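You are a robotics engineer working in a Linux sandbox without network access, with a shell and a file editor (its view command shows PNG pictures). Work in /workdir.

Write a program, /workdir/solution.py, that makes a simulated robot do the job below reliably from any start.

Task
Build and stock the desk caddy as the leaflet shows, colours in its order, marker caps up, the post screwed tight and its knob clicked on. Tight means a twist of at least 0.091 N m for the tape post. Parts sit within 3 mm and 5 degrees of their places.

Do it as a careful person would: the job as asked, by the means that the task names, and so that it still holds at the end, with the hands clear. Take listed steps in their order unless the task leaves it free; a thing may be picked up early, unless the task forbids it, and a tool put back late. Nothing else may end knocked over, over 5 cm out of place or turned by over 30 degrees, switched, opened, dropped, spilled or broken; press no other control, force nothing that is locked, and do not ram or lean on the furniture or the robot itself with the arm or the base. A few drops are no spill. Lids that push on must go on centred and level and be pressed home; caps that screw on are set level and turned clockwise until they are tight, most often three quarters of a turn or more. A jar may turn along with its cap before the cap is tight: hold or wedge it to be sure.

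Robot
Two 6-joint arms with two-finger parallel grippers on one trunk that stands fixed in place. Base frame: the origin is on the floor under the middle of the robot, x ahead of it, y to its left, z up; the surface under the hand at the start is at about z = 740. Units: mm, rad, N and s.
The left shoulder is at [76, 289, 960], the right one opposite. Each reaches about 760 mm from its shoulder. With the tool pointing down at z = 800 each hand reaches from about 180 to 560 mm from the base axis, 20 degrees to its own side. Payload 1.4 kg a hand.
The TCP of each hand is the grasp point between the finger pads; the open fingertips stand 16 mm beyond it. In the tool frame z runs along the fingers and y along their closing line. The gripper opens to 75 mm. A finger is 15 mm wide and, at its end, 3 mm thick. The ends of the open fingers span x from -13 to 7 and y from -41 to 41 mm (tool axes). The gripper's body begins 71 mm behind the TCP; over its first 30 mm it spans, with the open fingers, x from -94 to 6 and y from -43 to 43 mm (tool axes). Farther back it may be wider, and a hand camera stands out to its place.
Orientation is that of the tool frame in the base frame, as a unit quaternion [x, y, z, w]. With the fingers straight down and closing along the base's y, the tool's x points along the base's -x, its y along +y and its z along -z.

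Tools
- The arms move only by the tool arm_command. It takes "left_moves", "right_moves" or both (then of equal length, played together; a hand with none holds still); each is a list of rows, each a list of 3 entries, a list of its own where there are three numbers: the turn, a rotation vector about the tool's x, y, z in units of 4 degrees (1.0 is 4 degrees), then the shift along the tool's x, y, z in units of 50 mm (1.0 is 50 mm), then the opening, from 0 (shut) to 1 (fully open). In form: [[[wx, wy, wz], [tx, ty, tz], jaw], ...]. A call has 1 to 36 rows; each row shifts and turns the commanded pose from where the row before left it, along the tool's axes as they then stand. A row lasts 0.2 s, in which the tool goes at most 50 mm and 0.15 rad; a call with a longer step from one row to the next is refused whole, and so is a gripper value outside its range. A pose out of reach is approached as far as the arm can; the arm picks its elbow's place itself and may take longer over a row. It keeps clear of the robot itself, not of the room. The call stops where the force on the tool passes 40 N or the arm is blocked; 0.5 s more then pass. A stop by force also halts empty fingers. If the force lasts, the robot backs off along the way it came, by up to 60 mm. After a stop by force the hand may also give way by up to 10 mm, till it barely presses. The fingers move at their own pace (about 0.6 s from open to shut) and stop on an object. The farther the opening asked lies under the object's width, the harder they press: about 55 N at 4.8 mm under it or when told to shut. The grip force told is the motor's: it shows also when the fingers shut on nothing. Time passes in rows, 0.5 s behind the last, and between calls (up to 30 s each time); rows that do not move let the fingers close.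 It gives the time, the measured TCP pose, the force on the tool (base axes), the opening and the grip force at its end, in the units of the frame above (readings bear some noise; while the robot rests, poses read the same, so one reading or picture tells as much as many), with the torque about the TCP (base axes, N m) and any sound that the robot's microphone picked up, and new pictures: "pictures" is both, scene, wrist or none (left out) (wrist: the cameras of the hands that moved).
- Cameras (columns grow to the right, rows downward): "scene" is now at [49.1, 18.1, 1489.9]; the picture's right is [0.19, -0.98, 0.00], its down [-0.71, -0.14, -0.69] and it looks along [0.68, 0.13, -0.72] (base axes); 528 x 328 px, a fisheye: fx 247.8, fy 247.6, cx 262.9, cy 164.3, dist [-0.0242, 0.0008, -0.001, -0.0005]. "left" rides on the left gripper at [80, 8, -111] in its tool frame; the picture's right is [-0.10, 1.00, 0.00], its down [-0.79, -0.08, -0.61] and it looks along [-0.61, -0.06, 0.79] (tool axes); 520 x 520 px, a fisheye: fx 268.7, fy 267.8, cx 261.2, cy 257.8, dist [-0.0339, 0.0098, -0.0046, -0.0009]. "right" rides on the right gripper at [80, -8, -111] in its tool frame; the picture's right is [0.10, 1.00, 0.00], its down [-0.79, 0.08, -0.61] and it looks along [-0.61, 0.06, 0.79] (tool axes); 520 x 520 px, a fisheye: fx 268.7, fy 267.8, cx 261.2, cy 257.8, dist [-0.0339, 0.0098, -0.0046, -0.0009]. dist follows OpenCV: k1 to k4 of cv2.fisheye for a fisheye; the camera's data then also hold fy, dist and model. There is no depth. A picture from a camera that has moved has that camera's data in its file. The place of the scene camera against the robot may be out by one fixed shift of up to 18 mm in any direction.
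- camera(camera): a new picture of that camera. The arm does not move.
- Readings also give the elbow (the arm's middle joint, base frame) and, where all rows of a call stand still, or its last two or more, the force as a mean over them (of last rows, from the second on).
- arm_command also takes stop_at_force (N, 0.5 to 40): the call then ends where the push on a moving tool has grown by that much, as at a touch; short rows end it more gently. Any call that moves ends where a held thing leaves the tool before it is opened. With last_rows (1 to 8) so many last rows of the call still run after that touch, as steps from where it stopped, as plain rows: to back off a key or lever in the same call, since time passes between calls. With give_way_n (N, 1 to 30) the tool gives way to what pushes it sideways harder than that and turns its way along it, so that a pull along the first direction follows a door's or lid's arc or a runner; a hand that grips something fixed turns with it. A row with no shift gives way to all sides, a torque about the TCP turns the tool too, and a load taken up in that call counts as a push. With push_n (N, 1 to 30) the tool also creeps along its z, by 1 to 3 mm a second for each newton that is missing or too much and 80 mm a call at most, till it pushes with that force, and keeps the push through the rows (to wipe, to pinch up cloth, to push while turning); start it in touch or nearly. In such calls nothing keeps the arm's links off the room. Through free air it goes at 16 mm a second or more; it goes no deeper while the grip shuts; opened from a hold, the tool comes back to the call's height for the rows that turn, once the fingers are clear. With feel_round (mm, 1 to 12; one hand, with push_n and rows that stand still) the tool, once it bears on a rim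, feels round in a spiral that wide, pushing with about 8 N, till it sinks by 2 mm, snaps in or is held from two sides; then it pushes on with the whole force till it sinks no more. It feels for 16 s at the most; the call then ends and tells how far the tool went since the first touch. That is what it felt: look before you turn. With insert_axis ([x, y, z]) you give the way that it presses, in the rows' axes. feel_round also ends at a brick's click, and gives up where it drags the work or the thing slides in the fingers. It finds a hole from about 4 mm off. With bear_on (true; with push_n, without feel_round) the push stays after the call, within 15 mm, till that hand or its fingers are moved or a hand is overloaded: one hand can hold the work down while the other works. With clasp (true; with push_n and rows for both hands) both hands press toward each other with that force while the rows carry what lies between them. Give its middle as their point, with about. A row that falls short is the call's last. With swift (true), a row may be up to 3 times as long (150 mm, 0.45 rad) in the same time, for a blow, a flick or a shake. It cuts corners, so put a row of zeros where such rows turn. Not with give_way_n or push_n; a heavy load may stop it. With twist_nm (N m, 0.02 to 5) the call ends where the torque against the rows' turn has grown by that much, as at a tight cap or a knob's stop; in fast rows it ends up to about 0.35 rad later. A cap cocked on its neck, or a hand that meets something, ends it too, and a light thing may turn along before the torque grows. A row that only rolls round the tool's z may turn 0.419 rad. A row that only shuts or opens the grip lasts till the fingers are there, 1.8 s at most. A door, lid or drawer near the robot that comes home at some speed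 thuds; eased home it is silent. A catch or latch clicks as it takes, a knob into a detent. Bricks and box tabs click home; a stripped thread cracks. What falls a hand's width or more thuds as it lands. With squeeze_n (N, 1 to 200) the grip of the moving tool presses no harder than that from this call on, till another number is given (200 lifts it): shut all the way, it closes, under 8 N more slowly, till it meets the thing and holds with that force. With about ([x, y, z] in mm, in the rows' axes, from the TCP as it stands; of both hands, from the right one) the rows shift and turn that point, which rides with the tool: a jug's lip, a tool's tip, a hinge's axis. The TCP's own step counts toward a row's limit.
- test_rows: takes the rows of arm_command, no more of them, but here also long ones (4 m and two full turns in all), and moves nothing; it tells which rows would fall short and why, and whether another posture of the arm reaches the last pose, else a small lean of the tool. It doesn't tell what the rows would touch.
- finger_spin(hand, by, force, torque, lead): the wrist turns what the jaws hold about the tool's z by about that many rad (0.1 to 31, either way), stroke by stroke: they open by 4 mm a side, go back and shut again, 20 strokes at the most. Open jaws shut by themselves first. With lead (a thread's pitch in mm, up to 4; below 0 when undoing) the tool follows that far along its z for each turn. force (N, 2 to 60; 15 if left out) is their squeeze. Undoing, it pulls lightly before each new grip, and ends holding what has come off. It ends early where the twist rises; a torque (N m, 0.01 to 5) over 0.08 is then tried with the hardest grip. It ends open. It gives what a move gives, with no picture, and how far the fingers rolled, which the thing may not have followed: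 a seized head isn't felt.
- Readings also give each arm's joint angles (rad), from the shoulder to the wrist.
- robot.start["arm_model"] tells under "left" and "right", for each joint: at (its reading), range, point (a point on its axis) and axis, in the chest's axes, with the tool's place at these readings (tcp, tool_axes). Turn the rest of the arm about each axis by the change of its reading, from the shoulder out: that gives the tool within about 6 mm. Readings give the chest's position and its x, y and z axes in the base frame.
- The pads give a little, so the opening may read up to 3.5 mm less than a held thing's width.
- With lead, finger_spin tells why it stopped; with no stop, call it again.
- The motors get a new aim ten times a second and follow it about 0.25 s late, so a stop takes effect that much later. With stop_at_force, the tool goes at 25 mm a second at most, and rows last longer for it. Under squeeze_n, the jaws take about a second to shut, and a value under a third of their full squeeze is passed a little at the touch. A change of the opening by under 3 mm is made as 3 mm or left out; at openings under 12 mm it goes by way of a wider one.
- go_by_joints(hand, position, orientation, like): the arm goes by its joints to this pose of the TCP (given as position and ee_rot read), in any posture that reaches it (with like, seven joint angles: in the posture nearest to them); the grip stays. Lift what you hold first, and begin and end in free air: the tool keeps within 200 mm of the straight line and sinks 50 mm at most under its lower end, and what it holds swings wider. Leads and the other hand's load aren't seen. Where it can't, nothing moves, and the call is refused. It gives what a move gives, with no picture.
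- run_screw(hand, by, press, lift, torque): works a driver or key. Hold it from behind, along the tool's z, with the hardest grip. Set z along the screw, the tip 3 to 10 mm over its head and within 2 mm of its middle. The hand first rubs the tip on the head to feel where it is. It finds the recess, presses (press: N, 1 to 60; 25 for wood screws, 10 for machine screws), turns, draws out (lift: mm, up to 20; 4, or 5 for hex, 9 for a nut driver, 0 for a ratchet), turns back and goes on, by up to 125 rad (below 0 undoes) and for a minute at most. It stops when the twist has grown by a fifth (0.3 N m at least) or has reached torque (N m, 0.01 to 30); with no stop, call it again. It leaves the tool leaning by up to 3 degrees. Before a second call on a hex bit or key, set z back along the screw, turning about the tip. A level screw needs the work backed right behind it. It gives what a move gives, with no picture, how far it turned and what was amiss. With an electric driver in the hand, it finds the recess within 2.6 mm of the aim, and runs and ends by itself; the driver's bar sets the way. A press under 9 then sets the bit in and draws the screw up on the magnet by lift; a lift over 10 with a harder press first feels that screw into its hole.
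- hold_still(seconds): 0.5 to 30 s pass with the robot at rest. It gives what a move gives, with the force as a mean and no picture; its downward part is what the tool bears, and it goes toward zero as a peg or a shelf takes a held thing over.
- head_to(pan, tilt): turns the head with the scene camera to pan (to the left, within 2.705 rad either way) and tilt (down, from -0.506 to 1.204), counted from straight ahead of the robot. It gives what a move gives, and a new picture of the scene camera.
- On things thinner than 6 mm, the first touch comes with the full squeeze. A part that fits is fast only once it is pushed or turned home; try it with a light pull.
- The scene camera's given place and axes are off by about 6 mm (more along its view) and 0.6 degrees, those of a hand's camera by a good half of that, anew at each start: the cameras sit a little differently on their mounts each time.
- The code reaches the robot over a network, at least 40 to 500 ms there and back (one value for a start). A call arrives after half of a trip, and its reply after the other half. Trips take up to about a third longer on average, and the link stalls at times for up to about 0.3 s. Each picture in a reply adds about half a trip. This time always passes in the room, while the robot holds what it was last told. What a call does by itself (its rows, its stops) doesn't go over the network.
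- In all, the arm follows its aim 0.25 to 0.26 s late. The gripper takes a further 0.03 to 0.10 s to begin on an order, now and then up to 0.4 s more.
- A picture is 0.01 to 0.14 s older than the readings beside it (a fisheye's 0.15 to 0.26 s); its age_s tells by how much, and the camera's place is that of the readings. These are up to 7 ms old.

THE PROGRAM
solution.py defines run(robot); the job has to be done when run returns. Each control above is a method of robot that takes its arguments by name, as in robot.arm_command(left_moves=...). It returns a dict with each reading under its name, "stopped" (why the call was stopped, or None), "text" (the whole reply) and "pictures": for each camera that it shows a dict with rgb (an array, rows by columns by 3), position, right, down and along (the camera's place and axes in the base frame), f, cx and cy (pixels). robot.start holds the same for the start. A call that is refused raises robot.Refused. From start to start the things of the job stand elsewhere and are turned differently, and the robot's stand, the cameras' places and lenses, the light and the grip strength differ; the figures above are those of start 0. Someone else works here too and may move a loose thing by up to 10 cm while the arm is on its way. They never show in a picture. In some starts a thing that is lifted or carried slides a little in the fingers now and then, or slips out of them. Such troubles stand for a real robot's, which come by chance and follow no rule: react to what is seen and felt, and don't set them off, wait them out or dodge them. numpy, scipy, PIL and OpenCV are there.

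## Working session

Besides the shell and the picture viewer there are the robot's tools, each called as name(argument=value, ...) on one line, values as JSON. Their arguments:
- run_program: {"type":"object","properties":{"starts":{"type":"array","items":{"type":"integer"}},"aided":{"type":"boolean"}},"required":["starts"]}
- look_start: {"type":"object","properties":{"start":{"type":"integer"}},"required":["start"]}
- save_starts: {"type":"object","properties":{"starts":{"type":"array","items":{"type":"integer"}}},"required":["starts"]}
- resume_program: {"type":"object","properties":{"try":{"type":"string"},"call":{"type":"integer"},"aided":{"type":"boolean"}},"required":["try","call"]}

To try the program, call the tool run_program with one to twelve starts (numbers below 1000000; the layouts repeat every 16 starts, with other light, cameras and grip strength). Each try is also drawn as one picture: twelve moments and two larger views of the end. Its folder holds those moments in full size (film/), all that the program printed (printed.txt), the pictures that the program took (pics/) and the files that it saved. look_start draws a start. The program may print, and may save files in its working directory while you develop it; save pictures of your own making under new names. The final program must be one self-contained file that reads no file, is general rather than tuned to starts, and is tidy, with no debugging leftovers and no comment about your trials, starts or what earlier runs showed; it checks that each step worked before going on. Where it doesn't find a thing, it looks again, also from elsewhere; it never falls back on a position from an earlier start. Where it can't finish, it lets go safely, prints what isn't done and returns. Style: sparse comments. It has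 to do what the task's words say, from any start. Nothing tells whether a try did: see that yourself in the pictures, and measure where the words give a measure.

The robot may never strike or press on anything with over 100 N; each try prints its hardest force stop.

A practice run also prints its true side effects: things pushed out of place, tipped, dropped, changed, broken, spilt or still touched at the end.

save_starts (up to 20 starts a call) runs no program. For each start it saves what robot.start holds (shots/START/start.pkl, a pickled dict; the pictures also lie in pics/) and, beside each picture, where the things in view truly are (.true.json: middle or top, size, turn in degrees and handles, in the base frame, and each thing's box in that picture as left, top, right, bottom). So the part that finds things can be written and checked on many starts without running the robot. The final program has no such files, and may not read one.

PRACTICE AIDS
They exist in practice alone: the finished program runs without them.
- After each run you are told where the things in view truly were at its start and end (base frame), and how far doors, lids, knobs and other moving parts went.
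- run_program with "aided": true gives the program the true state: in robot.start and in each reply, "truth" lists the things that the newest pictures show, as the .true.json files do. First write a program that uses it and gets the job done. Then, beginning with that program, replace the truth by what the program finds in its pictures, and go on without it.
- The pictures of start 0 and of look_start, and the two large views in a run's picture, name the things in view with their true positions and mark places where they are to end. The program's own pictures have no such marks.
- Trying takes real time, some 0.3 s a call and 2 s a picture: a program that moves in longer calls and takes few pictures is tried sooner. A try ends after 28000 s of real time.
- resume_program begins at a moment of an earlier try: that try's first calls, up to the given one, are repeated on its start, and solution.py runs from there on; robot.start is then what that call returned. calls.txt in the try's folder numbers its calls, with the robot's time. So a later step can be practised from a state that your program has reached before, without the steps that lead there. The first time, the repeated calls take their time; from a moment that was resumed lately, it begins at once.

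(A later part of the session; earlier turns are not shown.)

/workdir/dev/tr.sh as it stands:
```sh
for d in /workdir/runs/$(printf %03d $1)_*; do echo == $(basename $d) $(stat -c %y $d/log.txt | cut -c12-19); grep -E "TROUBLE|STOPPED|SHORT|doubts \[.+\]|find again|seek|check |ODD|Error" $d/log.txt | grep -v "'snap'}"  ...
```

run_program(starts=[115,119,123,122,131,135,117,118,120,121,124,126])

```text
start 115: the program ran to its end; ended at 2015 s after 1065 calls; force stops 0; side effects: none; picture: runs/042_start115/film.png
truly, at the start (base frame, mm): caddy base middle [529.0, 76.0, 753.0], turned -104.0 degrees; long caddy wall middle [336.0, 41.0, 772.0], turned -72.0 degrees; long caddy wall middle [376.0, 54.0, 772.0], turned -72.0 degrees; caddy cross wall middle [493.0, 395.0, 777.0], turned 7.0 degrees; caddy cross wall middle [498.0, 357.0, 777.0], turned 7.0 degrees; caddy cross wall middle [503.0, 319.0, 777.0], turned 7.0 degrees; caddy cross wall middle [507.0, 281.0, 777.0], turned 7.0 degrees; marker plate middle [375.0, 381.0, 748.0], turned -77.0 degrees; red felt marker middle [558.0, -208.0, 805.0], turned -93.0 degrees; blue felt marker middle [563.0, -116.0, 805.0], turned -93.0 degrees; green felt marker middle [561.0, -162.0, 805.0], turned -93.0 degrees; yellow memo block middle [542.0, 464.0, 779.0], turned 6.0 degrees; pink memo block middle [390.0, 278.0, 779.0], turned -154.0 degrees; purple tape roll middle [476.0, -136.0, 747.0], turned 105.0 degrees; orange tape roll middle [379.0, -117.0, 747.0], turned 34.0 degrees; black tape roll middle [545.0, -336.0, 747.0], turned -42.0 degrees
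truly, at the end (base frame, mm): caddy base middle [535.0, 77.0, 753.0], turned -105.0 degrees; long caddy wall middle [519.0, 119.0, 776.0], turned -105.0 degrees; long caddy wall middle [568.0, 107.0, 775.0], turned -105.0 degrees; caddy cross wall middle [523.0, 34.0, 787.0], turned -15.0 degrees; caddy cross wall middle [549.0, 136.0, 787.0], turned -15.0 degrees; caddy cross wall middle [557.0, 164.0, 787.0], turned -15.0 degrees; caddy cross wall middle [564.0, 192.0, 787.0], turned -15.0 degrees; marker plate middle [537.0, 85.0, 806.0], turned -105.0 degrees; red felt marker middle [558.0, -208.0, 805.0], turned -93.0 degrees; blue felt marker middle [563.0, -116.0, 805.0], turned -93.0 degrees; green felt marker middle [561.0, -162.0, 805.0], turned -93.0 degrees; yellow memo block middle [561.0, 177.0, 793.0], turned -105.0 degrees; pink memo block middle [333.0, 432.0, 779.0], turned 0.0 degrees; purple tape roll middle [508.0, -26.0, 761.0], turned 134.0 degrees; orange tape roll middle [508.0, -25.0, 776.0], turned 59.0 degrees; black tape roll middle [508.0, -25.0, 791.0], turned -10.0 degrees
Giving up: the pink memo is held up
Not done: pink memo, red marker, blue marker, green marker

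start 119: the program ran to its end; ended at 2114 s after 948 calls; force stops 0; side effects: none; picture: runs/042_start119/film.png
truly, at the start (base frame, mm): caddy base middle [544.0, -81.0, 753.0], turned -87.0 degrees; long caddy wall middle [367.0, 44.0, 772.0], turned -98.0 degrees; long caddy wall middle [409.0, 38.0, 772.0], turned -98.0 degrees; caddy cross wall middle [549.0, 266.0, 777.0], turned -3.0 degrees; caddy cross wall middle [547.0, 228.0, 777.0], turned -3.0 degrees; caddy cross wall middle [545.0, 190.0, 777.0], turned -3.0 degrees; caddy cross wall middle [544.0, 152.0, 777.0], turned -3.0 degrees; marker plate middle [647.0, 325.0, 748.0], turned 90.0 degrees; red felt marker middle [551.0, -367.0, 805.0], turned -78.0 degrees; blue felt marker middle [532.0, -277.0, 805.0], turned -78.0 degrees; green felt marker middle [542.0, -322.0, 805.0], turned -78.0 degrees; yellow memo block middle [455.0, 193.0, 779.0], turned 136.0 degrees; pink memo block middle [305.0, 233.0, 779.0], turned -168.0 degrees; purple tape roll middle [313.0, -372.0, 747.0], turned 59.0 degrees; orange tape roll middle [426.0, -177.0, 747.0], turned -135.0 degrees; black tape roll middle [355.0, -293.0, 747.0], turned 63.0 degrees
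truly, at the end (base frame, mm): caddy base middle [545.0, -77.0, 753.0], turned -86.0 degrees; long caddy wall middle [518.0, -42.0, 775.0], turned -86.0 degrees; long caddy wall middle [568.0, -39.0, 775.0], turned -86.0 degrees; caddy cross wall middle [549.0, -121.0, 787.0], turned -176.0 degrees; caddy cross wall middle [542.0, -17.0, 787.0], turned 4.0 degrees; caddy cross wall middle [540.0, 12.0, 787.0], turned 4.0 degrees; caddy cross wall middle [538.0, 41.0, 787.0], turned 4.0 degrees; marker plate middle [546.0, -69.0, 806.0], turned -86.0 degrees; red felt marker middle [544.0, -37.0, 815.0], turned 33.0 degrees; blue felt marker middle [546.0, -69.0, 815.0], turned -11.0 degrees; green felt marker middle [548.0, -101.0, 815.0], turned -11.0 degrees; yellow memo block middle [539.0, 26.0, 793.0], turned 93.0 degrees; pink memo block middle [542.0, -4.0, 793.0], turned 94.0 degrees; purple tape roll middle [552.0, -184.0, 761.0], turned -15.0 degrees; orange tape roll middle [553.0, -183.0, 776.0], turned -175.0 degrees; black tape roll middle [553.0, -183.0, 791.0], turned 25.0 degrees
The caddy is built and stocked.

start 123: the program ran to its end; ended at 1721 s after 918 calls; force stops 0; side effects: none; picture: runs/042_start123/film.png
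truly, at the start (base frame, mm): caddy base middle [534.0, -21.0, 753.0], turned -93.0 degrees; long caddy wall middle [359.0, 13.0, 772.0], turned -100.0 degrees; long caddy wall middle [400.0, 6.0, 772.0], turned -100.0 degrees; caddy cross wall middle [581.0, 320.0, 777.0], turned -9.0 degrees; caddy cross wall middle [575.0, 283.0, 777.0], turned -9.0 degrees; caddy cross wall middle [569.0, 245.0, 777.0], turned -9.0 degrees; caddy cross wall middle [563.0, 208.0, 777.0], turned -9.0 degrees; marker plate middle [413.0, 336.0, 748.0], turned -29.0 degrees; red felt marker middle [544.0, -382.0, 805.0], turned -88.0 degrees; blue felt marker middle [541.0, -290.0, 805.0], turned -88.0 degrees; green felt marker middle [543.0, -336.0, 805.0], turned -88.0 degrees; yellow memo block middle [361.0, 223.0, 779.0], turned 83.0 degrees; pink memo block middle [301.0, 333.0, 779.0], turned 121.0 degrees; purple tape roll middle [462.0, -374.0, 747.0], turned -65.0 degrees; orange tape roll middle [315.0, -312.0, 747.0], turned 59.0 degrees; black tape roll middle [320.0, -435.0, 747.0], turned 131.0 degrees
truly, at the end (base frame, mm): caddy base middle [537.0, -19.0, 753.0], turned -93.0 degrees; long caddy wall middle [564.0, 17.0, 775.0], turned -93.0 degrees; long caddy wall middle [514.0, 20.0, 775.0], turned -93.0 degrees; caddy cross wall middle [543.0, 100.0, 787.0], turned -3.0 degrees; caddy cross wall middle [542.0, 71.0, 787.0], turned -3.0 degrees; caddy cross wall middle [540.0, 42.0, 787.0], turned -3.0 degrees; caddy cross wall middle [535.0, -63.0, 787.0], turned -3.0 degrees; marker plate middle [538.0, -12.0, 806.0], turned -93.0 degrees; red felt marker middle [540.0, 21.0, 815.0], turned 12.0 degrees; blue felt marker middle [538.0, -11.0, 816.0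], turned -18.0 degrees; green felt marker middle [537.0, -43.0, 816.0], turned -17.0 degrees; yellow memo block middle [543.0, 84.0, 793.0], turned 87.0 degrees; pink memo block middle [541.0, 55.0, 793.0], turned 87.0 degrees; purple tape roll middle [532.0, -125.0, 761.0], turned 20.0 degrees; orange tape roll middle [533.0, -124.0, 776.0], turned 69.0 degrees; black tape roll middle [532.0, -124.0, 791.0], turned 36.0 degrees
The caddy is built and stocked.

start 122: the program ran to its end; ended at 1735 s after 842 calls; force stops 0; side effects: none; picture: runs/042_start122/film.png
truly, at the start (base frame, mm): caddy base middle [437.0, 44.0, 753.0], turned 84.0 degrees; long caddy wall middle [268.0, 89.0, 772.0], turned -97.0 degrees; long caddy wall middle [310.0, 83.0, 772.0], turned -97.0 degrees; caddy cross wall middle [461.0, 385.0, 777.0], turned 4.0 degrees; caddy cross wall middle [464.0, 347.0, 777.0], turned 4.0 degrees; caddy cross wall middle [466.0, 309.0, 777.0], turned 4.0 degrees; caddy cross wall middle [469.0, 271.0, 777.0], turned 4.0 degrees; marker plate middle [254.0, 288.0, 748.0], turned 47.0 degrees; red felt marker middle [426.0, -323.0, 805.0], turned -90.0 degrees; blue felt marker middle [425.0, -231.0, 805.0], turned -90.0 degrees; green felt marker middle [425.0, -277.0, 805.0], turned -90.0 degrees; yellow memo block middle [191.0, 102.0, 779.0], turned 175.0 degrees; pink memo block middle [295.0, 414.0, 779.0], turned -31.0 degrees; purple tape roll middle [341.0, -228.0, 747.0], turned 69.0 degrees; orange tape roll middle [328.0, -92.0, 747.0], turned 122.0 degrees; black tape roll middle [509.0, -352.0, 747.0], turned 114.0 degrees
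truly, at the end (base frame, mm): caddy base middle [435.0, 44.0, 753.0], turned 84.0 degrees; long caddy wall middle [406.0, 10.0, 775.0], turned 84.0 degrees; long caddy wall middle [456.0, 4.0, 776.0], turned 84.0 degrees; caddy cross wall middle [440.0, 88.0, 787.0], turned -6.0 degrees; caddy cross wall middle [428.0, -16.0, 787.0], turned -6.0 degrees; caddy cross wall middle [425.0, -45.0, 787.0], turned -6.0 degrees; caddy cross wall middle [422.0, -74.0, 787.0], turned -6.0 degrees; marker plate middle [435.0, 37.0, 806.0], turned -96.0 degrees; red felt marker middle [431.0, 5.0, 815.0], turned -141.0 degrees; blue felt marker middle [435.0, 36.0, 816.0], turned -96.0 degrees; green felt marker middle [439.0, 68.0, 815.0], turned -111.0 degrees; yellow memo block middle [423.0, -59.0, 793.0], turned -96.0 degrees; pink memo block middle [426.0, -30.0, 793.0], turned -96.0 degrees; purple tape roll middle [446.0, 149.0, 761.0], turned 74.0 degrees; orange tape roll middle [447.0, 149.0, 776.0], turned -76.0 degrees; black tape roll middle [447.0, 149.0, 791.0], turned 112.0 degrees
The caddy is built and stocked.

start 131: the program ran to its end; ended at 2187 s after 1125 calls; force stops 0; side effects: none; picture: runs/042_start131/film.png
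truly, at the start (base frame, mm): caddy base middle [529.0, 76.0, 753.0], turned -104.0 degrees; long caddy wall middle [336.0, 41.0, 772.0], turned -72.0 degrees; long caddy wall middle [376.0, 54.0, 772.0], turned -72.0 degrees; caddy cross wall middle [493.0, 395.0, 777.0], turned 7.0 degrees; caddy cross wall middle [498.0, 357.0, 777.0], turned 7.0 degrees; caddy cross wall middle [503.0, 319.0, 777.0], turned 7.0 degrees; caddy cross wall middle [507.0, 281.0, 777.0], turned 7.0 degrees; marker plate middle [375.0, 381.0, 748.0], turned -77.0 degrees; red felt marker middle [558.0, -208.0, 805.0], turned -93.0 degrees; blue felt marker middle [563.0, -116.0, 805.0], turned -93.0 degrees; green felt marker middle [561.0, -162.0, 805.0], turned -93.0 degrees; yellow memo block middle [542.0, 464.0, 779.0], turned 6.0 degrees; pink memo block middle [390.0, 278.0, 779.0], turned -154.0 degrees; purple tape roll middle [476.0, -136.0, 747.0], turned 105.0 degrees; orange tape roll middle [379.0, -117.0, 747.0], turned 34.0 degrees; black tape roll middle [545.0, -336.0, 747.0], turned -42.0 degrees
truly, at the end (base frame, mm): caddy base middle [537.0, 82.0, 753.0], turned -104.0 degrees; long caddy wall middle [522.0, 124.0, 776.0], turned -104.0 degrees; long caddy wall middle [571.0, 111.0, 776.0], turned -104.0 degrees; caddy cross wall middle [526.0, 39.0, 787.0], turned -14.0 degrees; caddy cross wall middle [552.0, 140.0, 787.0], turned -14.0 degrees; caddy cross wall middle [559.0, 169.0, 787.0], turned -14.0 degrees; caddy cross wall middle [567.0, 197.0, 787.0], turned -14.0 degrees; marker plate middle [540.0, 89.0, 806.0], turned -104.0 degrees; red felt marker middle [558.0, -208.0, 805.0], turned -93.0 degrees; blue felt marker middle [563.0, -116.0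, 805.0], turned -93.0 degrees; green felt marker middle [561.0, -162.0, 805.0], turned -93.0 degrees; yellow memo block middle [564.0, 182.0, 793.0], turned -105.0 degrees; pink memo block middle [328.0, 438.0, 779.0], turned 180.0 degrees; purple tape roll middle [510.0, -21.0, 761.0], turned 134.0 degrees; orange tape roll middle [510.0, -21.0, 776.0], turned 65.0 degrees; black tape roll middle [511.0, -21.0, 791.0], turned -10.0 degrees
Giving up: the pink memo is held up
Not done: pink memo, red marker, blue marker, green marker

start 135: the program ran to its end; ended at 1751 s after 854 calls; force stops 0; side effects: none; picture: runs/042_start135/film.png
truly, at the start (base frame, mm): caddy base middle [544.0, -81.0, 753.0], turned -87.0 degrees; long caddy wall middle [367.0, 44.0, 772.0], turned -98.0 degrees; long caddy wall middle [409.0, 38.0, 772.0], turned -98.0 degrees; caddy cross wall middle [549.0, 266.0, 777.0], turned -3.0 degrees; caddy cross wall middle [547.0, 228.0, 777.0], turned -3.0 degrees; caddy cross wall middle [545.0, 190.0, 777.0], turned -3.0 degrees; caddy cross wall middle [544.0, 152.0, 777.0], turned -3.0 degrees; marker plate middle [647.0, 325.0, 748.0], turned 90.0 degrees; red felt marker middle [551.0, -367.0, 805.0], turned -78.0 degrees; blue felt marker middle [532.0, -277.0, 805.0], turned -78.0 degrees; green felt marker middle [542.0, -322.0, 805.0], turned -78.0 degrees; yellow memo block middle [455.0, 193.0, 779.0], turned 136.0 degrees; pink memo block middle [305.0, 233.0, 779.0], turned -168.0 degrees; purple tape roll middle [313.0, -372.0, 747.0], turned 59.0 degrees; orange tape roll middle [426.0, -177.0, 747.0], turned -135.0 degrees; black tape roll middle [355.0, -293.0, 747.0], turned 63.0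 degrees
truly, at the end (base frame, mm): caddy base middle [543.0, -80.0, 753.0], turned -88.0 degrees; long caddy wall middle [517.0, -44.0, 775.0], turned -88.0 degrees; long caddy wall middle [567.0, -42.0, 776.0], turned -88.0 degrees; caddy cross wall middle [546.0, -125.0, 787.0], turned -178.0 degrees; caddy cross wall middle [541.0, -19.0, 787.0], turned 2.0 degrees; caddy cross wall middle [540.0, 10.0, 787.0], turned 2.0 degrees; caddy cross wall middle [539.0, 39.0, 787.0], turned 2.0 degrees; marker plate middle [544.0, -73.0, 806.0], turned 92.0 degrees; red felt marker middle [543.0, -41.0, 816.0], turned -12.0 degrees; blue felt marker middle [544.0, -73.0, 816.0], turned -12.0 degrees; green felt marker middle [546.0, -105.0, 816.0], turned -13.0 degrees; yellow memo block middle [539.0, 23.0, 793.0], turned 93.0 degrees; pink memo block middle [540.0, -5.0, 793.0], turned 93.0 degrees; purple tape roll middle [548.0, -187.0, 761.0], turned -14.0 degrees; orange tape roll middle [548.0, -186.0, 776.0], turned -176.0 degrees; black tape roll middle [548.0, -185.0, 791.0], turned -173.0 degrees
The caddy is built and stocked.

start 117: the program ran to its end; ended at 1438 s after 759 calls; force stops 0; side effects: none; picture: runs/042_start117/film.png
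truly, at the start (base frame, mm): caddy base middle [487.0, 33.0, 753.0], turned -83.0 degrees; long caddy wall middle [317.0, 101.0, 772.0], turned -96.0 degrees; long caddy wall middle [359.0, 96.0, 772.0], turned -96.0 degrees; caddy cross wall middle [560.0, 366.0, 777.0], turned 10.0 degrees; caddy cross wall middle [566.0, 328.0, 777.0], turned 10.0 degrees; caddy cross wall middle [573.0, 291.0, 777.0], turned 10.0 degrees; caddy cross wall middle [579.0, 254.0, 777.0], turned 10.0 degrees; marker plate middle [389.0, 292.0, 748.0], turned 51.0 degrees; red felt marker middle [411.0, -251.0, 805.0], turned -103.0 degrees; blue felt marker middle [432.0, -161.0, 805.0], turned -103.0 degrees; green felt marker middle [422.0, -206.0, 805.0], turned -103.0 degrees; yellow memo block middle [298.0, 263.0, 779.0], turned 20.0 degrees; pink memo block middle [323.0, 394.0, 779.0], turned 65.0 degrees; purple tape roll middle [397.0, -329.0, 747.0], turned 179.0 degrees; orange tape roll middle [590.0, -306.0, 747.0], turned 111.0 degrees; black tape roll middle [315.0, -243.0, 747.0], turned -81.0 degrees
truly, at the end (base frame, mm): caddy base middle [488.0, 32.0, 753.0], turned -83.0 degrees; long caddy wall middle [459.0, 66.0, 776.0], turned -83.0 degrees; long caddy wall middle [508.0, 72.0, 775.0], turned -83.0 degrees; caddy cross wall middle [493.0, -12.0, 787.0], turned 7.0 degrees; caddy cross wall middle [480.0, 93.0, 787.0], turned 7.0 degrees; caddy cross wall middle [477.0, 121.0, 787.0], turned 7.0 degrees; caddy cross wall middle [474.0, 150.0, 787.0], turned 7.0 degrees; marker plate middle [487.0, 41.0, 806.0], turned -83.0 degrees; red felt marker middle [483.0, 73.0, 815.0], turned -158.0 degrees; blue felt marker middle [486.0, 41.0, 816.0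], turned -23.0 degrees; green felt marker middle [490.0, 9.0, 816.0], turned -143.0 degrees; yellow memo block middle [476.0, 136.0, 793.0], turned -83.0 degrees; pink memo block middle [478.0, 107.0, 793.0], turned -83.0 degrees; purple tape roll middle [500.0, -74.0, 761.0], turned 157.0 degrees; orange tape roll middle [501.0, -73.0, 776.0], turned 125.0 degrees; black tape roll middle [501.0, -73.0, 791.0], turned 108.0 degrees
The caddy is built and stocked.

start 118: the program ran to its end; ended at 1646 s after 781 calls; force stops 0; side effects: none; picture: runs/042_start118/film.png
truly, at the start (base frame, mm): caddy base middle [485.0, 99.0, 753.0], turned -83.0 degrees; long caddy wall middle [290.0, 134.0, 772.0], turned -79.0 degrees; long caddy wall middle [331.0, 142.0, 772.0], turned -79.0 degrees; caddy cross wall middle [414.0, 409.0, 777.0], turned 27.0 degrees; caddy cross wall middle [431.0, 375.0, 777.0], turned 27.0 degrees; caddy cross wall middle [448.0, 341.0, 777.0], turned 27.0 degrees; caddy cross wall middle [466.0, 307.0, 777.0], turned 27.0 degrees; marker plate middle [290.0, 461.0, 748.0], turned -31.0 degrees; red felt marker middle [530.0, -216.0, 805.0], turned -90.0 degrees; blue felt marker middle [530.0, -124.0, 805.0], turned -90.0 degrees; green felt marker middle [530.0, -170.0, 805.0], turned -90.0 degrees; yellow memo block middle [310.0, 306.0, 779.0], turned -141.0 degrees; pink memo block middle [636.0, 432.0, 779.0], turned -93.0 degrees; purple tape roll middle [354.0, -86.0, 747.0], turned 179.0 degrees; orange tape roll middle [281.0, -94.0, 747.0], turned 48.0 degrees; black tape roll middle [656.0, -209.0, 747.0], turned -94.0 degrees
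truly, at the end (base frame, mm): caddy base middle [487.0, 97.0, 753.0], turned -83.0 degrees; long caddy wall middle [458.0, 131.0, 775.0], turned -83.0 degrees; caddy cross wall middle [493.0, 53.0, 787.0], turned 7.0 degrees; caddy cross wall middle [480.0, 158.0, 787.0], turned 7.0 degrees; caddy cross wall middle [477.0, 186.0, 787.0], turned 7.0 degrees; caddy cross wall middle [473.0, 215.0, 787.0], turned 7.0 degrees; marker plate middle [488.0, 106.0, 806.0], turned -83.0 degrees; red felt marker middle [484.0, 138.0, 816.0], turned 8.0 degrees; blue felt marker middle [488.0, 105.0, 816.0], turned -144.0 degrees; green felt marker middle [492.0, 75.0, 815.0], turned -143.0 degrees; yellow memo block middle [474.0, 201.0, 793.0], turned 97.0 degrees; pink memo block middle [477.0, 171.0, 793.0], turned -83.0 degrees; purple tape roll middle [498.0, -9.0, 761.0], turned -132.0 degrees; orange tape roll middle [500.0, -8.0, 776.0], turned 40.0 degrees; black tape roll middle [499.0, -8.0, 791.0], turned -154.0 degrees; white tape roll middle [500.0, -8.0, 806.0], turned -140.0 degrees
The caddy is built and stocked.

start 120: the program ran to its end; ended at 1462 s after 788 calls; force stops 0; side effects: none; picture: runs/042_start120/film.png
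truly, at the start (base frame, mm): caddy base middle [421.0, -34.0, 753.0], turned -95.0 degrees; long caddy wall middle [214.0, 20.0, 772.0], turned -88.0 degrees; long caddy wall middle [256.0, 22.0, 772.0], turned -88.0 degrees; caddy cross wall middle [455.0, 337.0, 777.0], turned 0.0 degrees; caddy cross wall middle [455.0, 299.0, 777.0], turned 0.0 degrees; caddy cross wall middle [455.0, 261.0, 777.0], turned 0.0 degrees; caddy cross wall middle [455.0, 223.0, 777.0], turned 0.0 degrees; marker plate middle [334.0, 339.0, 748.0], turned -119.0 degrees; red felt marker middle [450.0, -307.0, 805.0], turned -61.0 degrees; blue felt marker middle [406.0, -226.0, 805.0], turned -61.0 degrees; green felt marker middle [428.0, -266.0, 805.0], turned -61.0 degrees; yellow memo block middle [462.0, 153.0, 779.0], turned 74.0 degrees; pink memo block middle [326.0, 234.0, 779.0], turned 129.0 degrees; purple tape roll middle [300.0, -345.0, 747.0], turned -26.0 degrees; orange tape roll middle [234.0, -218.0, 747.0], turned 55.0 degrees; black tape roll middle [420.0, -396.0, 747.0], turned -134.0 degrees
truly, at the end (base frame, mm): caddy base middle [420.0, -37.0, 753.0], turned -96.0 degrees; long caddy wall middle [399.0, 3.0, 775.0], turned -96.0 degrees; long caddy wall middle [449.0, -2.0, 775.0], turned -96.0 degrees; caddy cross wall middle [415.0, -81.0, 787.0], turned -6.0 degrees; caddy cross wall middle [426.0, 24.0, 787.0], turned -6.0 degrees; caddy cross wall middle [429.0, 53.0, 787.0], turned -6.0 degrees; caddy cross wall middle [432.0, 82.0, 787.0], turned -6.0 degrees; marker plate middle [421.0, -29.0, 806.0], turned 84.0 degrees; red felt marker middle [425.0, 3.0, 815.0], turned 54.0 degrees; blue felt marker middle [422.0, -29.0, 815.0],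 turned 9.0 degrees; green felt marker middle [418.0, -61.0, 815.0], turned 84.0 degrees; yellow memo block middle [429.0, 67.0, 793.0], turned -96.0 degrees; pink memo block middle [427.0, 38.0, 793.0], turned 84.0 degrees; purple tape roll middle [410.0, -142.0, 761.0], turned -17.0 degrees; orange tape roll middle [409.0, -142.0, 776.0], turned -24.0 degrees; black tape roll middle [410.0, -142.0, 791.0], turned -143.0 degrees
The caddy is built and stocked.

start 121: the program ran to its end; ended at 1601 s after 835 calls; force stops 0; side effects: none; picture: runs/042_start121/film.png
truly, at the start (base frame, mm): caddy base middle [494.0, 114.0, 753.0], turned -85.0 degrees; long caddy wall middle [310.0, 95.0, 772.0], turned -108.0 degrees; long caddy wall middle [350.0, 82.0, 772.0], turned -108.0 degrees; caddy cross wall middle [554.0, 414.0, 777.0], turned 15.0 degrees; caddy cross wall middle [564.0, 377.0, 777.0], turned 15.0 degrees; caddy cross wall middle [573.0, 341.0, 777.0], turned 15.0 degrees; caddy cross wall middle [583.0, 304.0, 777.0], turned 15.0 degrees; marker plate middle [351.0, 409.0, 748.0], turned -107.0 degrees; red felt marker middle [496.0, -246.0, 805.0], turned -101.0 degrees; blue felt marker middle [513.0, -156.0, 805.0], turned -101.0 degrees; green felt marker middle [505.0, -201.0, 805.0], turned -101.0 degrees; yellow memo block middle [280.0, 234.0, 779.0], turned 56.0 degrees; pink memo block middle [406.0, 296.0, 779.0], turned -2.0 degrees; purple tape roll middle [264.0, -151.0, 747.0], turned 111.0 degrees; orange tape roll middle [298.0, -240.0, 747.0], turned -26.0 degrees; black tape roll middle [333.0, -105.0, 747.0], turned 96.0 degrees
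truly, at the end (base frame, mm): caddy base middle [506.0, 108.0, 753.0], turned -85.0 degrees; long caddy wall middle [478.0, 142.0, 775.0], turned -85.0 degrees; caddy cross wall middle [501.0, 168.0, 787.0], turned 5.0 degrees; caddy cross wall middle [498.0, 198.0, 787.0], turned 5.0 degrees; caddy cross wall middle [496.0, 226.0, 787.0], turned 5.0 degrees; caddy cross wall middle [511.0, 63.0, 787.0], turned 5.0 degrees; marker plate middle [507.0, 115.0, 806.0], turned 95.0 degrees; red felt marker middle [504.0, 148.0, 816.0], turned -130.0 degrees; blue felt marker middle [508.0, 116.0, 816.0], turned -144.0 degrees; green felt marker middle [511.0, 84.0, 816.0], turned -144.0 degrees; yellow memo block middle [497.0, 211.0, 793.0], turned 97.0 degrees; pink memo block middle [498.0, 182.0, 793.0], turned -85.0 degrees; purple tape roll middle [515.0, 2.0, 761.0], turned 39.0 degrees; orange tape roll middle [516.0, 3.0, 776.0], turned -67.0 degrees; black tape roll middle [517.0, 3.0, 791.0], turned 149.0 degrees; white tape roll middle [516.0, 2.0, 806.0], turned 145.0 degrees
The caddy is built and stocked.

start 124: the program ran to its end; ended at 1645 s after 779 calls; force stops 0; side effects: none; picture: runs/042_start124/film.png
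truly, at the start (base frame, mm): caddy base middle [467.0, 129.0, 753.0], turned -99.0 degrees; long caddy wall middle [297.0, 164.0, 772.0], turned -90.0 degrees; long caddy wall middle [339.0, 164.0, 772.0], turned -90.0 degrees; caddy cross wall middle [574.0, 472.0, 777.0], turned -27.0 degrees; caddy cross wall middle [556.0, 438.0, 777.0], turned -27.0 degrees; caddy cross wall middle [539.0, 404.0, 777.0], turned -27.0 degrees; caddy cross wall middle [522.0, 370.0, 777.0], turned -27.0 degrees; marker plate middle [315.0, 489.0, 748.0], turned 155.0 degrees; red felt marker middle [512.0, -199.0, 805.0], turned -96.0 degrees; blue felt marker middle [521.0, -107.0, 805.0], turned -96.0 degrees; green felt marker middle [517.0, -153.0, 805.0], turned -96.0 degrees; yellow memo block middle [346.0, 336.0, 779.0], turned 64.0 degrees; pink memo block middle [422.0, 421.0, 779.0], turned 11.0 degrees; purple tape roll middle [330.0, -302.0, 747.0], turned 13.0 degrees; orange tape roll middle [319.0, -94.0, 747.0], turned -61.0 degrees; black tape roll middle [428.0, -181.0, 747.0], turned 136.0 degrees
truly, at the end (base frame, mm): caddy base middle [468.0, 125.0, 753.0], turned -99.0 degrees; long caddy wall middle [448.0, 165.0, 775.0], turned -99.0 degrees; long caddy wall middle [498.0, 158.0, 775.0], turned -99.0 degrees; caddy cross wall middle [460.0, 80.0, 787.0], turned -9.0 degrees; caddy cross wall middle [477.0, 185.0, 787.0], turned -9.0 degrees; caddy cross wall middle [481.0, 214.0, 787.0], turned -9.0 degrees; caddy cross wall middle [485.0, 242.0, 787.0], turned -9.0 degrees; marker plate middle [469.0, 133.0, 806.0], turned -98.0 degrees; red felt marker middle [474.0, 164.0, 815.0], turned -128.0 degrees; blue felt marker middle [469.0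, 132.0, 815.0], turned -128.0 degrees; green felt marker middle [464.0, 102.0, 815.0], turned -143.0 degrees; yellow memo block middle [482.0, 228.0, 793.0], turned -99.0 degrees; pink memo block middle [477.0, 199.0, 793.0], turned 81.0 degrees; purple tape roll middle [452.0, 19.0, 761.0], turned -56.0 degrees; orange tape roll middle [451.0, 20.0, 776.0], turned 112.0 degrees; black tape roll middle [451.0, 20.0, 791.0], turned -22.0 degrees
The caddy is built and stocked.

start 126: the program ran to its end; ended at 1391 s after 750 calls; force stops 0; side effects: none; picture: runs/042_start126/film.png
truly, at the start (base frame, mm): caddy base middle [464.0, 97.0, 753.0], turned -101.0 degrees; long caddy wall middle [298.0, 74.0, 772.0], turned -85.0 degrees; long caddy wall middle [340.0, 77.0, 772.0], turned -85.0 degrees; caddy cross wall middle [519.0, 412.0, 777.0], turned -38.0 degrees; caddy cross wall middle [496.0, 382.0, 777.0], turned -38.0 degrees; caddy cross wall middle [473.0, 353.0, 777.0], turned -38.0 degrees; caddy cross wall middle [449.0, 323.0, 777.0], turned -38.0 degrees; marker plate middle [329.0, 405.0, 748.0], turned -171.0 degrees; red felt marker middle [496.0, -200.0, 805.0], turned -101.0 degrees; blue felt marker middle [513.0, -110.0, 805.0], turned -101.0 degrees; green felt marker middle [504.0, -155.0, 805.0], turned -101.0 degrees; yellow memo block middle [339.0, 230.0, 779.0], turned 161.0 degrees; pink memo block middle [255.0, 282.0, 779.0], turned 170.0 degrees; purple tape roll middle [345.0, -190.0, 747.0], turned 10.0 degrees; orange tape roll middle [413.0, -197.0, 747.0], turned -175.0 degrees; black tape roll middle [397.0, -118.0, 747.0], turned 152.0 degrees
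truly, at the end (base frame, mm): caddy base middle [465.0, 97.0, 753.0], turned -102.0 degrees; long caddy wall middle [449.0, 138.0, 775.0], turned -102.0 degrees; long caddy wall middle [497.0, 128.0, 775.0], turned -102.0 degrees; caddy cross wall middle [484.0, 184.0, 787.0], turned -12.0 degrees; caddy cross wall middle [490.0, 213.0, 787.0], turned -12.0 degrees; caddy cross wall middle [478.0, 156.0, 787.0], turned -12.0 degrees; caddy cross wall middle [455.0, 53.0, 787.0], turned -12.0 degrees; marker plate middle [466.0, 106.0, 806.0], turned 78.0 degrees; red felt marker middle [473.0, 137.0, 816.0], turned -116.0 degrees; blue felt marker middle [466.0, 105.0, 815.0], turned -147.0 degrees; green felt marker middle [459.0, 74.0, 816.0], turned -102.0 degrees; yellow memo block middle [486.0, 198.0, 793.0], turned 78.0 degrees; pink memo block middle [480.0, 170.0, 793.0], turned -102.0 degrees; purple tape roll middle [442.0, -7.0, 761.0], turned -49.0 degrees; orange tape roll middle [442.0, -7.0, 776.0], turned 53.0 degrees; black tape roll middle [442.0, -7.0, 791.0], turned -133.0 degrees
The caddy is built and stocked.
```

```bash
cd /workdir/dev; bash tr.sh 42 14 170
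```

```text
== 042_start115 01:34:30
[587] TROUBLE the white roll is held up
[690] TROUBLE the pink memo is held up
[782] TROUBLE no hand can bring the pink memo
[823] TROUBLE the pink memo is held up
[913] find again pink memo (0.5) (-0.0 -1.0 0.0 312.7 1.0 -0.0 0.0 440.5 0.0 0.0 1.0 740.0)
[957] TROUBLE the pink memo is held up
[964] TROUBLE no hand can bring the pink memo
[986] TROUBLE the pink memo is held up
== 042_start117 01:20:00
[579] TROUBLE the white roll does not sit right
== 042_start118 01:24:46
== 042_start119 01:30:00
[59] TROUBLE the long wall is not down in its groove
[92] ODD {'stopped in row 6 (right hand)': 'the held thing left the tool; the commanded pose is now the measured one'}
[92] STOPPED stopped in row 6 (right hand): the held thing left the tool; the commanded pose is now the measured one
[92] TROUBLE the long wall has slipped out of the hand
[110] find again long wall (0.2) (-0.1 1.0 0.0 365.9 -1.0 -0.1 -0.0 36.4 -0.0 -0.0 1.0 744.5)
[274] ODD {'stopped in row 7 (left hand)': 'the held thing left the tool; the commanded pose is now the measured one'}
[274] STOPPED stopped in row 7 (left hand): the held thing left the tool; the commanded pose is now the measured one
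[274] TROUBLE the plate has slipped out of the hand
[290] find again plate (0.4) (0.4 -0.9 0.0 649.4 0.9 0.4 0.0 327.9 0.0 0.0 1.0 740.0)
[318] TROUBLE the plate is not where it was
[335] find again plate (0.5) (-0.0 1.0 0.0 301.2 -1.0 -0.0 0.0 11.0 0.0 0.0 1.0 740.0)
[746] TROUBLE the white roll does not sit right
== 042_start120 01:23:20
[501] check black roll <e0.07 c0.00 s1.00 n142 NO>
[513] find again black roll (0.3) (1.0 0.0 0.0 463.8 -0.0 1.0 0.0 -379.6 0.0 0.0 1.0 740.0)
== 042_start121 01:26:32
[677] TROUBLE the pink memo is held up
== 042_start122 01:25:53
[700] ODD {'stopped in row 6 (left hand)': 'the held thing left the tool; the commanded pose is now the measured one'}
[700] STOPPED stopped in row 6 (left hand): the held thing left the tool; the commanded pose is now the measured one
[700] TROUBLE the pink memo has slipped out of the hand
[722] find again pink memo (0.5) (0.9 0.5 0.0 300.4 -0.5 0.9 0.0 417.4 0.0 0.0 1.0 740.0)
== 042_start123 01:28:16
[674] TROUBLE the knob does not go in
[752] TROUBLE the pink memo is held up
== 042_start124 01:25:49
[239] TROUBLE the right hand has met something
== 042_start126 01:21:49
== 042_start131 01:37:50
[58] TROUBLE the long wall is not down in its groove
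[747] TROUBLE the pink memo is held up
[839] TROUBLE no hand can bring the pink memo
[883] TROUBLE the pink memo is held up
[973] find again pink memo (0.4) (-0.0 -1.0 0.0 312.0 1.0 -0.0 0.0 440.5 0.0 0.0 1.0 740.0)
[1016] TROUBLE the pink memo is held up
[1023] TROUBLE no hand can bring the pink memo
[1045] TROUBLE the pink memo is held up
== 042_start135 01:26:25
```

```bash
cd /workdir/dev; cat src/k_handler.py
```

```text
# ---------------------------------------------------------------- taking, carrying and setting down

SQUEEZE = {"long wall": 200, "cross wall": 200, "plate": 30, "post": 200, "knob": 200, "roll": 15, "memo": 15, "marker": 40}
SPARE, LEEWAY, OVER, HOVER = {"memo": 5}, {"memo": 2, "marker": 2, "post": 4}, 4.0, 14.0
WAYS, ROCKING = {"x": np.array([1, 0.35, 0]), "y": np.array([0.35, 1, 0]), "xy": np.array([1, 1, 0])}, {"plate": 4 * DEG}
GRIP_PLAY = np.array([1, 0.15, 1, 0.25 * DEG, 1.5 * DEG, 0.25 * DEG])
SLIDING = GRIP_PLAY * (1, 0, 1, 0, 1, 0)
Plan = namedtuple("Plan", "score grasp arm thing stopover takes", defaults=[None, None])


def circling(radii):
    return np.resize(spokes(8), (len(radii), 3)) * radii[:, None]


class Handler(Lookout):
    def lift_of(self, thing):
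        """How far a thing has to be lifted to be free."""
        P = Obstacles(self.arms[0], [thing], other_arm=False).points
        around = cKDTree(apply(thing.pose(), thing.shape.skin)[:, :2]).query(P[:, :2], distance_upper_bound=3)[0] < 3
        return 28 + np.clip(P[around, 2].max(initial=0) - thing.lowest(), 0, 80)

    def source(self, arm, thing):
        return Station(arm, thing, thing.pose(), self.lift_of(thing))

    def target(self, arm, thing, site):
        return Station(arm, thing, site.pose(), site.top + OVER + HOVER, SPARE.get(thing.kind, 12))

    def free_spots(self, thing):
        """Handy spots on the table with room for a thing, the best first."""
        obstacles = Obstacles(self.arms[0], thing.family(), other_arm=False).points
        spots = grid(np.arange(270, 520, 30), np.arange(-440, 441, 40))
        room = cKDTree(obstacles[obstacles[:, 2] < TABLE + 100, :2]).query(spots)[0] - thing.shape.radius
        merit = np.minimum(room, 70) - 0.2 * np.abs(np.min([norm(spots - shoulder(side)[:2]) for side in (1, -1)], 0) - 320)
        merit[room < 20] = -np.inf
        for _ in range(8):
            if merit.max() > -np.inf:
                spot = spots[np.argmax(merit)]
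                merit[norm(spots - spot) < 90] = -np.inf
                yield spot

    def stopovers(self, thing):
        """Free places where a thing can stand to be taken anew."""
        if thing.kind in RACKS:
            others = cKDTree(np.concatenate([apply(t.pose(), t.shape.skin) for t in self.world.things if t.kind in RACKS and t is not thing]))
            return [site for site in self.berths[thing.kind] if others.query(apply(site.pose(), thing.shape.skin))[0].min() > 10]
        return [Site(None, flat(*spot, 0, turn) @ rest) for spot in self.free_spots(thing) for rest, turns in USUAL_RESTS[thing.kind]
                for turn in np.arange(0, max(turns[-1] - 0.01, 0.01), np.pi / 4)]

    def plans(self, things, site):
        """Ways to get one of some like things to a site, the plainest first: in one go, by a stopover, from hand to hand."""
        kind, loaded = things[0].kind, [arm for arm in self.arms if arm.held in things]
        targets = {arm: self.target(arm, things[0], site) for arm in self.arms}
        sources = [self.source(arm, thing) for arm, thing in product(self.arms, () if loaded else things)]
        direct = [Plan(*best_grasp([source, targets[source.arm]], GRASPS[kind]), source.arm, source.thing) for source in sources]
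        yield [plan for plan in direct if plan.score > 0.6]
        ends = {arm: target.priced(GRASPS[kind]) for arm, target in targets.items()}
        least = 0.6 + max((plan.score for plan in direct), default=-np.inf)
        for grasps in (GRASPS[kind], GRASPS[kind] + AWKWARD[kind]):
            starts = [(arm, arm.held, [self.hold_of(arm)]) for arm in loaded] + [(s.arm, s.thing, s.priced(grasps)) for s in sources]
            yield [plan for start in starts for plan in self.detours(*start, site, ends, least)]
            yield direct
        yield self.handovers(starts, ends)
        ways_on = [s for s in self.stopovers(things[0])[:12] if self.onward(things[0], s, ends) > -np.inf]
        yield self.handovers(starts, {arm: sum((self.target(arm, things[0], s).priced(GRASPS[kind]) for s in ways_on), []) for arm in self.arms})

    def handovers(self, starts, takes):
        meetings = [(arm, thing, best_meeting(arm, thing, grasps, self.other(arm), takes[self.other(arm)])) for arm, thing, grasps in starts]
        return [Plan(meeting.score, meeting.given, arm, thing, None, takes[self.other(arm)]) for arm, thing, meeting in meetings if meeting]

    @staticmethod
    def onward(thing, stopover, ends, beat=-np.inf):
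        """How well a thing can be taken from a stopover with one of the grasps that suit its site."""
        return max(best_grasp([Station(arm, thing, stopover.pose(), 28 + stopover.top)], grasps, beat)[0] for arm, grasps in ends.items())

    def plan(self, things, site):
        for plans in self.plans(things, site):
            if any(plan.grasp for plan in plans):
                return max(plans, key=lambda plan: plan.score)
        things[0].known = any(arm.held is things[0] for arm in self.arms)
        self.forget_mishaps()
        raise Trouble(f"no hand can bring the {things[0]}")

    def detours(self, arm, thing, grasps, site, ends, least):
        """Ever better plans that lead to a stopover from where the thing can go on with some least score."""
        best, hope = -np.inf, max((1 - grasp.cost for takes in ends.values() for grasp in takes), default=-np.inf)
        stopovers = self.stopovers(thing) if grasps and hope > least else []
        ways = [norm(s.pose()[:2, 3] - [thing.pose()[:2, 3], site.pose()[:2, 3]]).sum() / 600 for s in stopovers]
        for way, stopover in sorted(zip(ways, stopovers), key=lambda pair: pair[0]):
            score, grasp = best_grasp([self.target(arm, thing, stopover)], grasps, best + way - hope)
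            onward = self.onward(thing, stopover, ends, max(least, best + way - score)) if grasp else -np.inf
            if onward > least and score + onward - way > best:
                best = score + onward - way
                yield Plan(best, grasp, arm, thing, stopover)

    def hold_of(self, arm):
        return arm.grasp._replace(tool=inverse(arm.held.local), slack=3.5, cost=0.0)

    def fetch(self, things, site, afresh):
        """Gets one of some like things into a hand so that it can go to a site; gives the hand, and the site turned to suit it."""
        for attempt in range(6):
            for arm in self.arms:
                reach = arm.held in things and (attempt or not afresh) and self.target(arm, arm.held, site).reach(self.hold_of(arm))
                if reach:
                    return arm, site.turned(reach.symmetry)
            _, grasp, arm, thing, stopover, takes = plan = self.plan(things, site)
            note("plan", thing, arm.name, plan.score, "lean", np.degrees(np.arccos(-grasp.tool[2, 2])), grasp.tool[:3, 3], stopover and stopover.pose()[:3, 3], "HANDOVER" * bool(takes))  #D
            if not arm.held:
                self.pick(arm, thing, grasp)
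            if takes:
                self.hand_over(arm, takes)
            reach = stopover and self.target(arm, thing, stopover).reach(self.hold_of(arm))
            if reach:
                self.lower(arm, stopover.turned(reach.symmetry))
                self.release(arm, stopover.turned(reach.symmetry))
        raise Trouble(f"the {things[0]} can't be had the right way")

    def hand_over(self, giver, grasps):
        """Passes a thing to the other hand, which takes it with one of some grasps."""
        thing, taker = giver.held, self.other(giver)
        meeting = best_meeting(giver, thing, [self.hold_of(giver)], taker, grasps)
        if not meeting:
            raise Trouble(f"the {thing} can't be passed on")
        self.travel(giver, meeting.pose @ inverse(thing.local))
        self.loosen_grip(giver, 2)
        self.watch_load(giver, self.look(giver))
        thing.local, taker.jaw = thing.local @ meeting.symmetry, meeting.taken.opening
        tool = thing.pose() @ meeting.taken.tool
        self.travel(taker, tool @ frame(-BACK_OFF * Z), alone=False)
        self.grab(taker, thing, meeting.taken, -tool[:3, 2], 0.2)
        giver.held = None
        self.set_jaw(giver, giver.grasp.opening)
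        self.line(giver, giver.pose() @ frame(-BACK_OFF * Z), 8)
        self.loosen_grip(taker, 3)
        self.watch_load(taker, self.look(taker))
        note("  taken", thing.match, "width", taker.width, twist(thing.local @ meeting.taken.tool) / loose(1, 1, 1, 1))  #D

    def sight(self, arm, thing, spread):
        """Checks in a new picture where a thing is."""
        root = thing.root()
        root.loosen(spread)
        picture = self.look(arm)
        for body, wider in ((root, loose(10, 1, 0, 8)), (thing, loose(2, 2, 4, 2)))[:1 + (thing.kind in GRASPS)]:
            if not seen(thing):
                self.world.seek(picture, body, wider)
        note("  sight", thing, thing.match)  #D
        if not seen(thing):
            lost = thing if seen(root) else root
            lost.known = root.parent is not None
            raise Trouble(f"the {lost} is not where it was")
        return picture

    def watch_load(self, arm, picture):
        """Finds a held thing anew if it has slid in the fingers."""
        thing, before = arm.held, arm.held.local
        for scale in (3, 10):
            if thing.match and not thing.match.fits:
                self.world.seek(picture, thing, scale * SLIDING + 2 * GRIP_PLAY, PAD, 0.85)
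                note("  seek load", scale, thing.match, twist(thing.local @ inverse(before)) / loose(1, 1, 1, 1))  #D
        slide = twist(thing.local @ inverse(before))
        if norm(slide[:3]) > 5 or norm(slide[3:]) > 6 * DEG:
            raise Trouble(f"the {thing} has slid in the fingers")

    def second_look(self, arm):
        """Shows a held thing to the other hand: a turn between the pads is seen far better from the side."""
        thing, before = arm.held, arm.held.local
        self.travel(arm, tool_pose(arm.side, *SHOWING))
        for viewer, tool in self.views(thing.centre(), 1, arm.pose()[:3, 1]):
            viewer.jaw = FULL_OPENING
            self.travel(viewer, tool, alone=False)
            thing.loosen(4 * SLIDING, PAD)
            picture = self.look(viewer)
            if not seen(thing):
                self.world.seek(picture, thing, 12 * SLIDING, PAD)
            note("  second look", thing.match, twist(thing.local @ inverse(before)) / loose(1, 1, 1, 1))  #D

    def pick(self, arm, thing, grasp):
        lift, reach = self.lift_of(thing), self.source(arm, thing).reach(grasp)
        thing.local, arm.jaw = thing.local @ reach.symmetry, grasp.opening
        self.travel(arm, shifted(reach.tool, lift * Z))
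        self.grab(arm, thing, grasp, Z, 1)
        self.line(arm, shifted(arm.pose(), lift * Z), 8)
        self.loosen_grip(arm, 4 if grasp.skew.any() else 1.5)
        self.watch_load(arm, self.look(arm))
        note("  held", thing.match, "width", arm.width, twist(thing.local @ grasp.tool) / loose(1, 1, 1, 1))  #D

    def grab(self, arm, thing, grasp, away, doubt):
        """Closes in on a thing by sight, against a direction, and grips it."""
        self.sight(arm, thing, doubt * loose(4, 0.5, 0, 3))
        self.line(arm, shifted(thing.pose() @ before_shutting(grasp), 12 * away), 8)
        self.sight(arm, thing, loose(0.7, 0.3, 0, 0.3))
        self.settle(arm, thing.pose() @ before_shutting(grasp))
        note("  at grasp", twist(inverse(thing.pose() @ grasp.tool) @ arm.pose()) / loose(1, 1, 1, 1))  #D
        self.shut_on(arm, thing, grasp)
        local = inverse(arm.pose()) @ thing.pose() @ before_shutting(grasp) @ inverse(grasp.tool)
        pad = apply(local, apply(grasp.tool, PAD))
        local = shifted(turned(local, np.cross(local[:3, :3] @ grasp.tool[:3, 1], Y), pad), -pad[1] * Y)
        thing.root().loosen(loose(2, 0, 0, 1.5))
        thing.put(arm, local, np.zeros(6))
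        arm.held, arm.grasp = thing, grasp

    def shut_on(self, arm, thing, grasp):
        self.set_jaw(arm, 0, SQUEEZE[thing.kind])
        note("  width", arm.width, "grip", arm.grip)  #D
        if not -4.2 < arm.width - grasp.width < 2.5:
            self.set_jaw(arm, grasp.opening)
            thing.known = thing.root().parent is not None
            raise Trouble(f"the {thing} is not in the grip")

    def loosen_grip(self, arm, scale):
        """Allows for a held thing having slid and turned between the pads."""
        arm.held.loosen(scale * GRIP_PLAY, PAD)

    def guide(self, arm, site, offsets):
        """Moves the held thing through poses that are given as offsets from its site."""
        if not self.trace(arm, site.off_by(np.array(offsets)) @ inverse(arm.held.local), free=False):
            raise Trouble(f"the {arm.held} has met something")

    def approach(self, arm, site, offset):
        """Brings the held thing to a pose over its site, by sight."""
        thing = arm.held
        self.travel(arm, site.off_by(shifted(offset, HOVER * Z)) @ inverse(thing.local))
        for scale in (1, 0.15):
            self.loosen_grip(arm, 2 * scale)
            self.watch_load(arm, self.sight(arm, site.parent, scale * loose(4, 1, 0.1, 3)) if site.parent else self.look(arm))
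            note("  approach", thing.match, twist(inverse(offset) @ site.offset(arm.held)) / loose(1, 1, 1, 1), "grip", twist(thing.local @ arm.grasp.tool) / loose(1, 1, 1, 1))  #D
            self.line(arm, site.off_by(offset) @ inverse(thing.local), 6)
        note("  ready", twist(inverse(offset) @ site.offset(arm.held)) / loose(1, 1, 1, 1))  #D

    def report(self, arm, site, tag):  #D
        note("  " + tag, twist(site.offset(arm.held)) / loose(1, 1, 1, 1), "force", arm.force)  #D

    def descend(self, arm, site, height):
        """Takes the held thing straight down to a height over its site, in stages, and wiggles it where it sticks."""
        now = site.offset(arm.held)[2, 3]
        for stage in np.array_split(np.append(np.arange(now - 4, height, -4), height), int(abs(now - height) / 22) + 1):
            wiggles = [circling(radius * np.sin(np.linspace(0.3, np.pi, 17))) + stage[-1] * Z for radius in (1.2, 2)]
            for offsets in [np.outer(stage, Z), *wiggles]:
                self.guide(arm, site, [frame(offset) for offset in offsets])
                note("  stage", stage[-1], site.offset(arm.held)[:3, 3], arm.force)  #D
                if site.offset(arm.held)[2, 3] < max(stage[-1], 0) + 5:
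                    break
            else:
                raise Trouble(f"the {arm.held} is held up")

    def enter(self, arm, site, entry, way, stance=np.eye(4), point=np.zeros(3)):
        """Lowers a point of the held thing past a height, circling so that it finds its way; each try sets in at another spot."""
        def height():
            return (apply(site.offset(arm.held), point) - apply(stance, point))[2]
        swing, top = np.sin(np.linspace(0.3, np.pi, 17)), min(height(), entry + 2)
        for k in range(14):
            if height() < entry - min(4, entry / 2):
                return
            offsets = WAYS[way] * (0.9 * np.sqrt(k) * spin(2, 2.4 * k) @ X + circling(min(1.3 + 0.2 * k, 2.6) * swing))
            tilts = -WAYS[way][[1, 0, 2]] * circling(ROCKING.get(arm.held.kind, 0) * (k > 0) * swing)
            poses = shifted(np.array([turned(stance, tilt, point) for tilt in tilts]), offsets + np.outer(np.linspace(top, entry - 8, 17), Z))
            self.guide(arm, site, np.r_[poses[[0, 0] * (k > 0)], poses])
            note("  entry", entry, apply(site.offset(arm.held), point) - apply(stance, point), arm.force)  #D
            top = max(height(), entry) + 2.5
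        raise Trouble(f"the {arm.held} does not go in")

    def lower(self, arm, site, press=3.5):
        """Takes the held thing to a site and lowers it in."""
        self.approach(arm, site, frame((site.top + OVER) * Z))
        for entry, way in site.entries:
            if site.offset(arm.held)[2, 3] > entry + 7:
                self.descend(arm, site, entry + 2)
            self.enter(arm, site, entry, way)
        self.descend(arm, site, -press)
        self.report(arm, site, "down")  #D

    def check_seat(self, arm, site):
        if site.parent:
            site.parent.loosen(loose(3, 0, 0, 1.5))
        self.loosen_grip(arm, 1.5)
        self.watch_load(arm, self.look(arm))
        self.report(arm, site, "seen")  #D
        if not site.holds(arm.held, 7, 5) or arm.held.match and not arm.held.match.fits and self.attempt < 4:
            raise Trouble(f"the {arm.held} does not sit right")

    def release(self, arm, site):
        thing = arm.held
        self.relax(arm)
        arm.held = None
        thing.put(site.parent, site.local, loose(1, 1.5, 1, 1) if site.parent else loose(1, 0.15, 0.1, 1))
        thing.root().loosen(loose(2, 0, 0, 1))
        self.set_jaw(arm, min(FULL_OPENING, arm.grasp.width + SPARE.get(thing.kind, 12)))
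        self.line(arm, shifted(arm.pose(), 40 * Z), 8)
        try:
            self.sight(arm, thing, loose(0.5, 0, 0, 0.3))
        except Trouble:
            thing.known = False
            raise
        note("  released", twist(inverse(site.pose()) @ thing.pose()) / loose(1, 1, 1, 1))  #D

    def recover(self):
        """Takes the hands out of touch with whatever they were working on."""
        for arm in self.arms:
            if arm.pose()[2, 3] < TABLE + 210 and not self.is_aside(arm):
                self.relax(arm)
                if not arm.held and not arm.jaw:
                    self.set_jaw(arm, min(FULL_OPENING, arm.width + 15))
                low = arm.held.lowest() if arm.held else arm.pose()[2, 3] - 16
                tools = np.array([shifted(arm.pose(), h * Z) for h in np.arange(0, max(TABLE + 100 - low, 20), 6)])
                self.trace(arm, tools[:1 + np.cumprod(ease(arm, tools[1:])[0] > -0.15).sum()], free=False)

    def let_go(self, arm, neatly):
        """Sets a held thing down wherever there is room."""
        for site in self.stopovers(arm.held) if neatly else ():
            reach = self.target(arm, arm.held, site).reach(self.hold_of(arm))
            if reach:
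                self.lower(arm, site.turned(reach.symmetry))
                return self.release(arm, site.turned(reach.symmetry))
        self.lay_down(arm)

    def lay_down(self, arm):
        """Lowers a held thing, turned as it is, to the table at a free spot."""
        thing = arm.held
        for spot in self.free_spots(thing):
            for turn in SPINS[::3]:
                pose = turn @ thing.pose()
                P = apply(pose, thing.shape.points)
                pose = shifted(pose, np.append(spot - P[:, :2].mean(0), TABLE + 2 - P[:, 2].min()))
                tool = pose @ inverse(thing.local)
                eases, qs = ease(arm, np.array([tool, shifted(tool, 40 * Z)]))
                if eases.min() > 0 and Obstacles(arm, other_arm=False).gaps(qs, hand_solids(FULL_OPENING)).min() > 0:
                    self.travel(arm, shifted(tool, 40 * Z))
                    self.line(arm, tool, 6, free=False)
                    arm.held, thing.parent, thing.local, thing.known = None, None, pose, False
                    self.set_jaw(arm, FULL_OPENING)
                    return self.line(arm, shifted(tool, 40 * Z), 8)
        raise Trouble(f"there is no place for the {thing}")
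```

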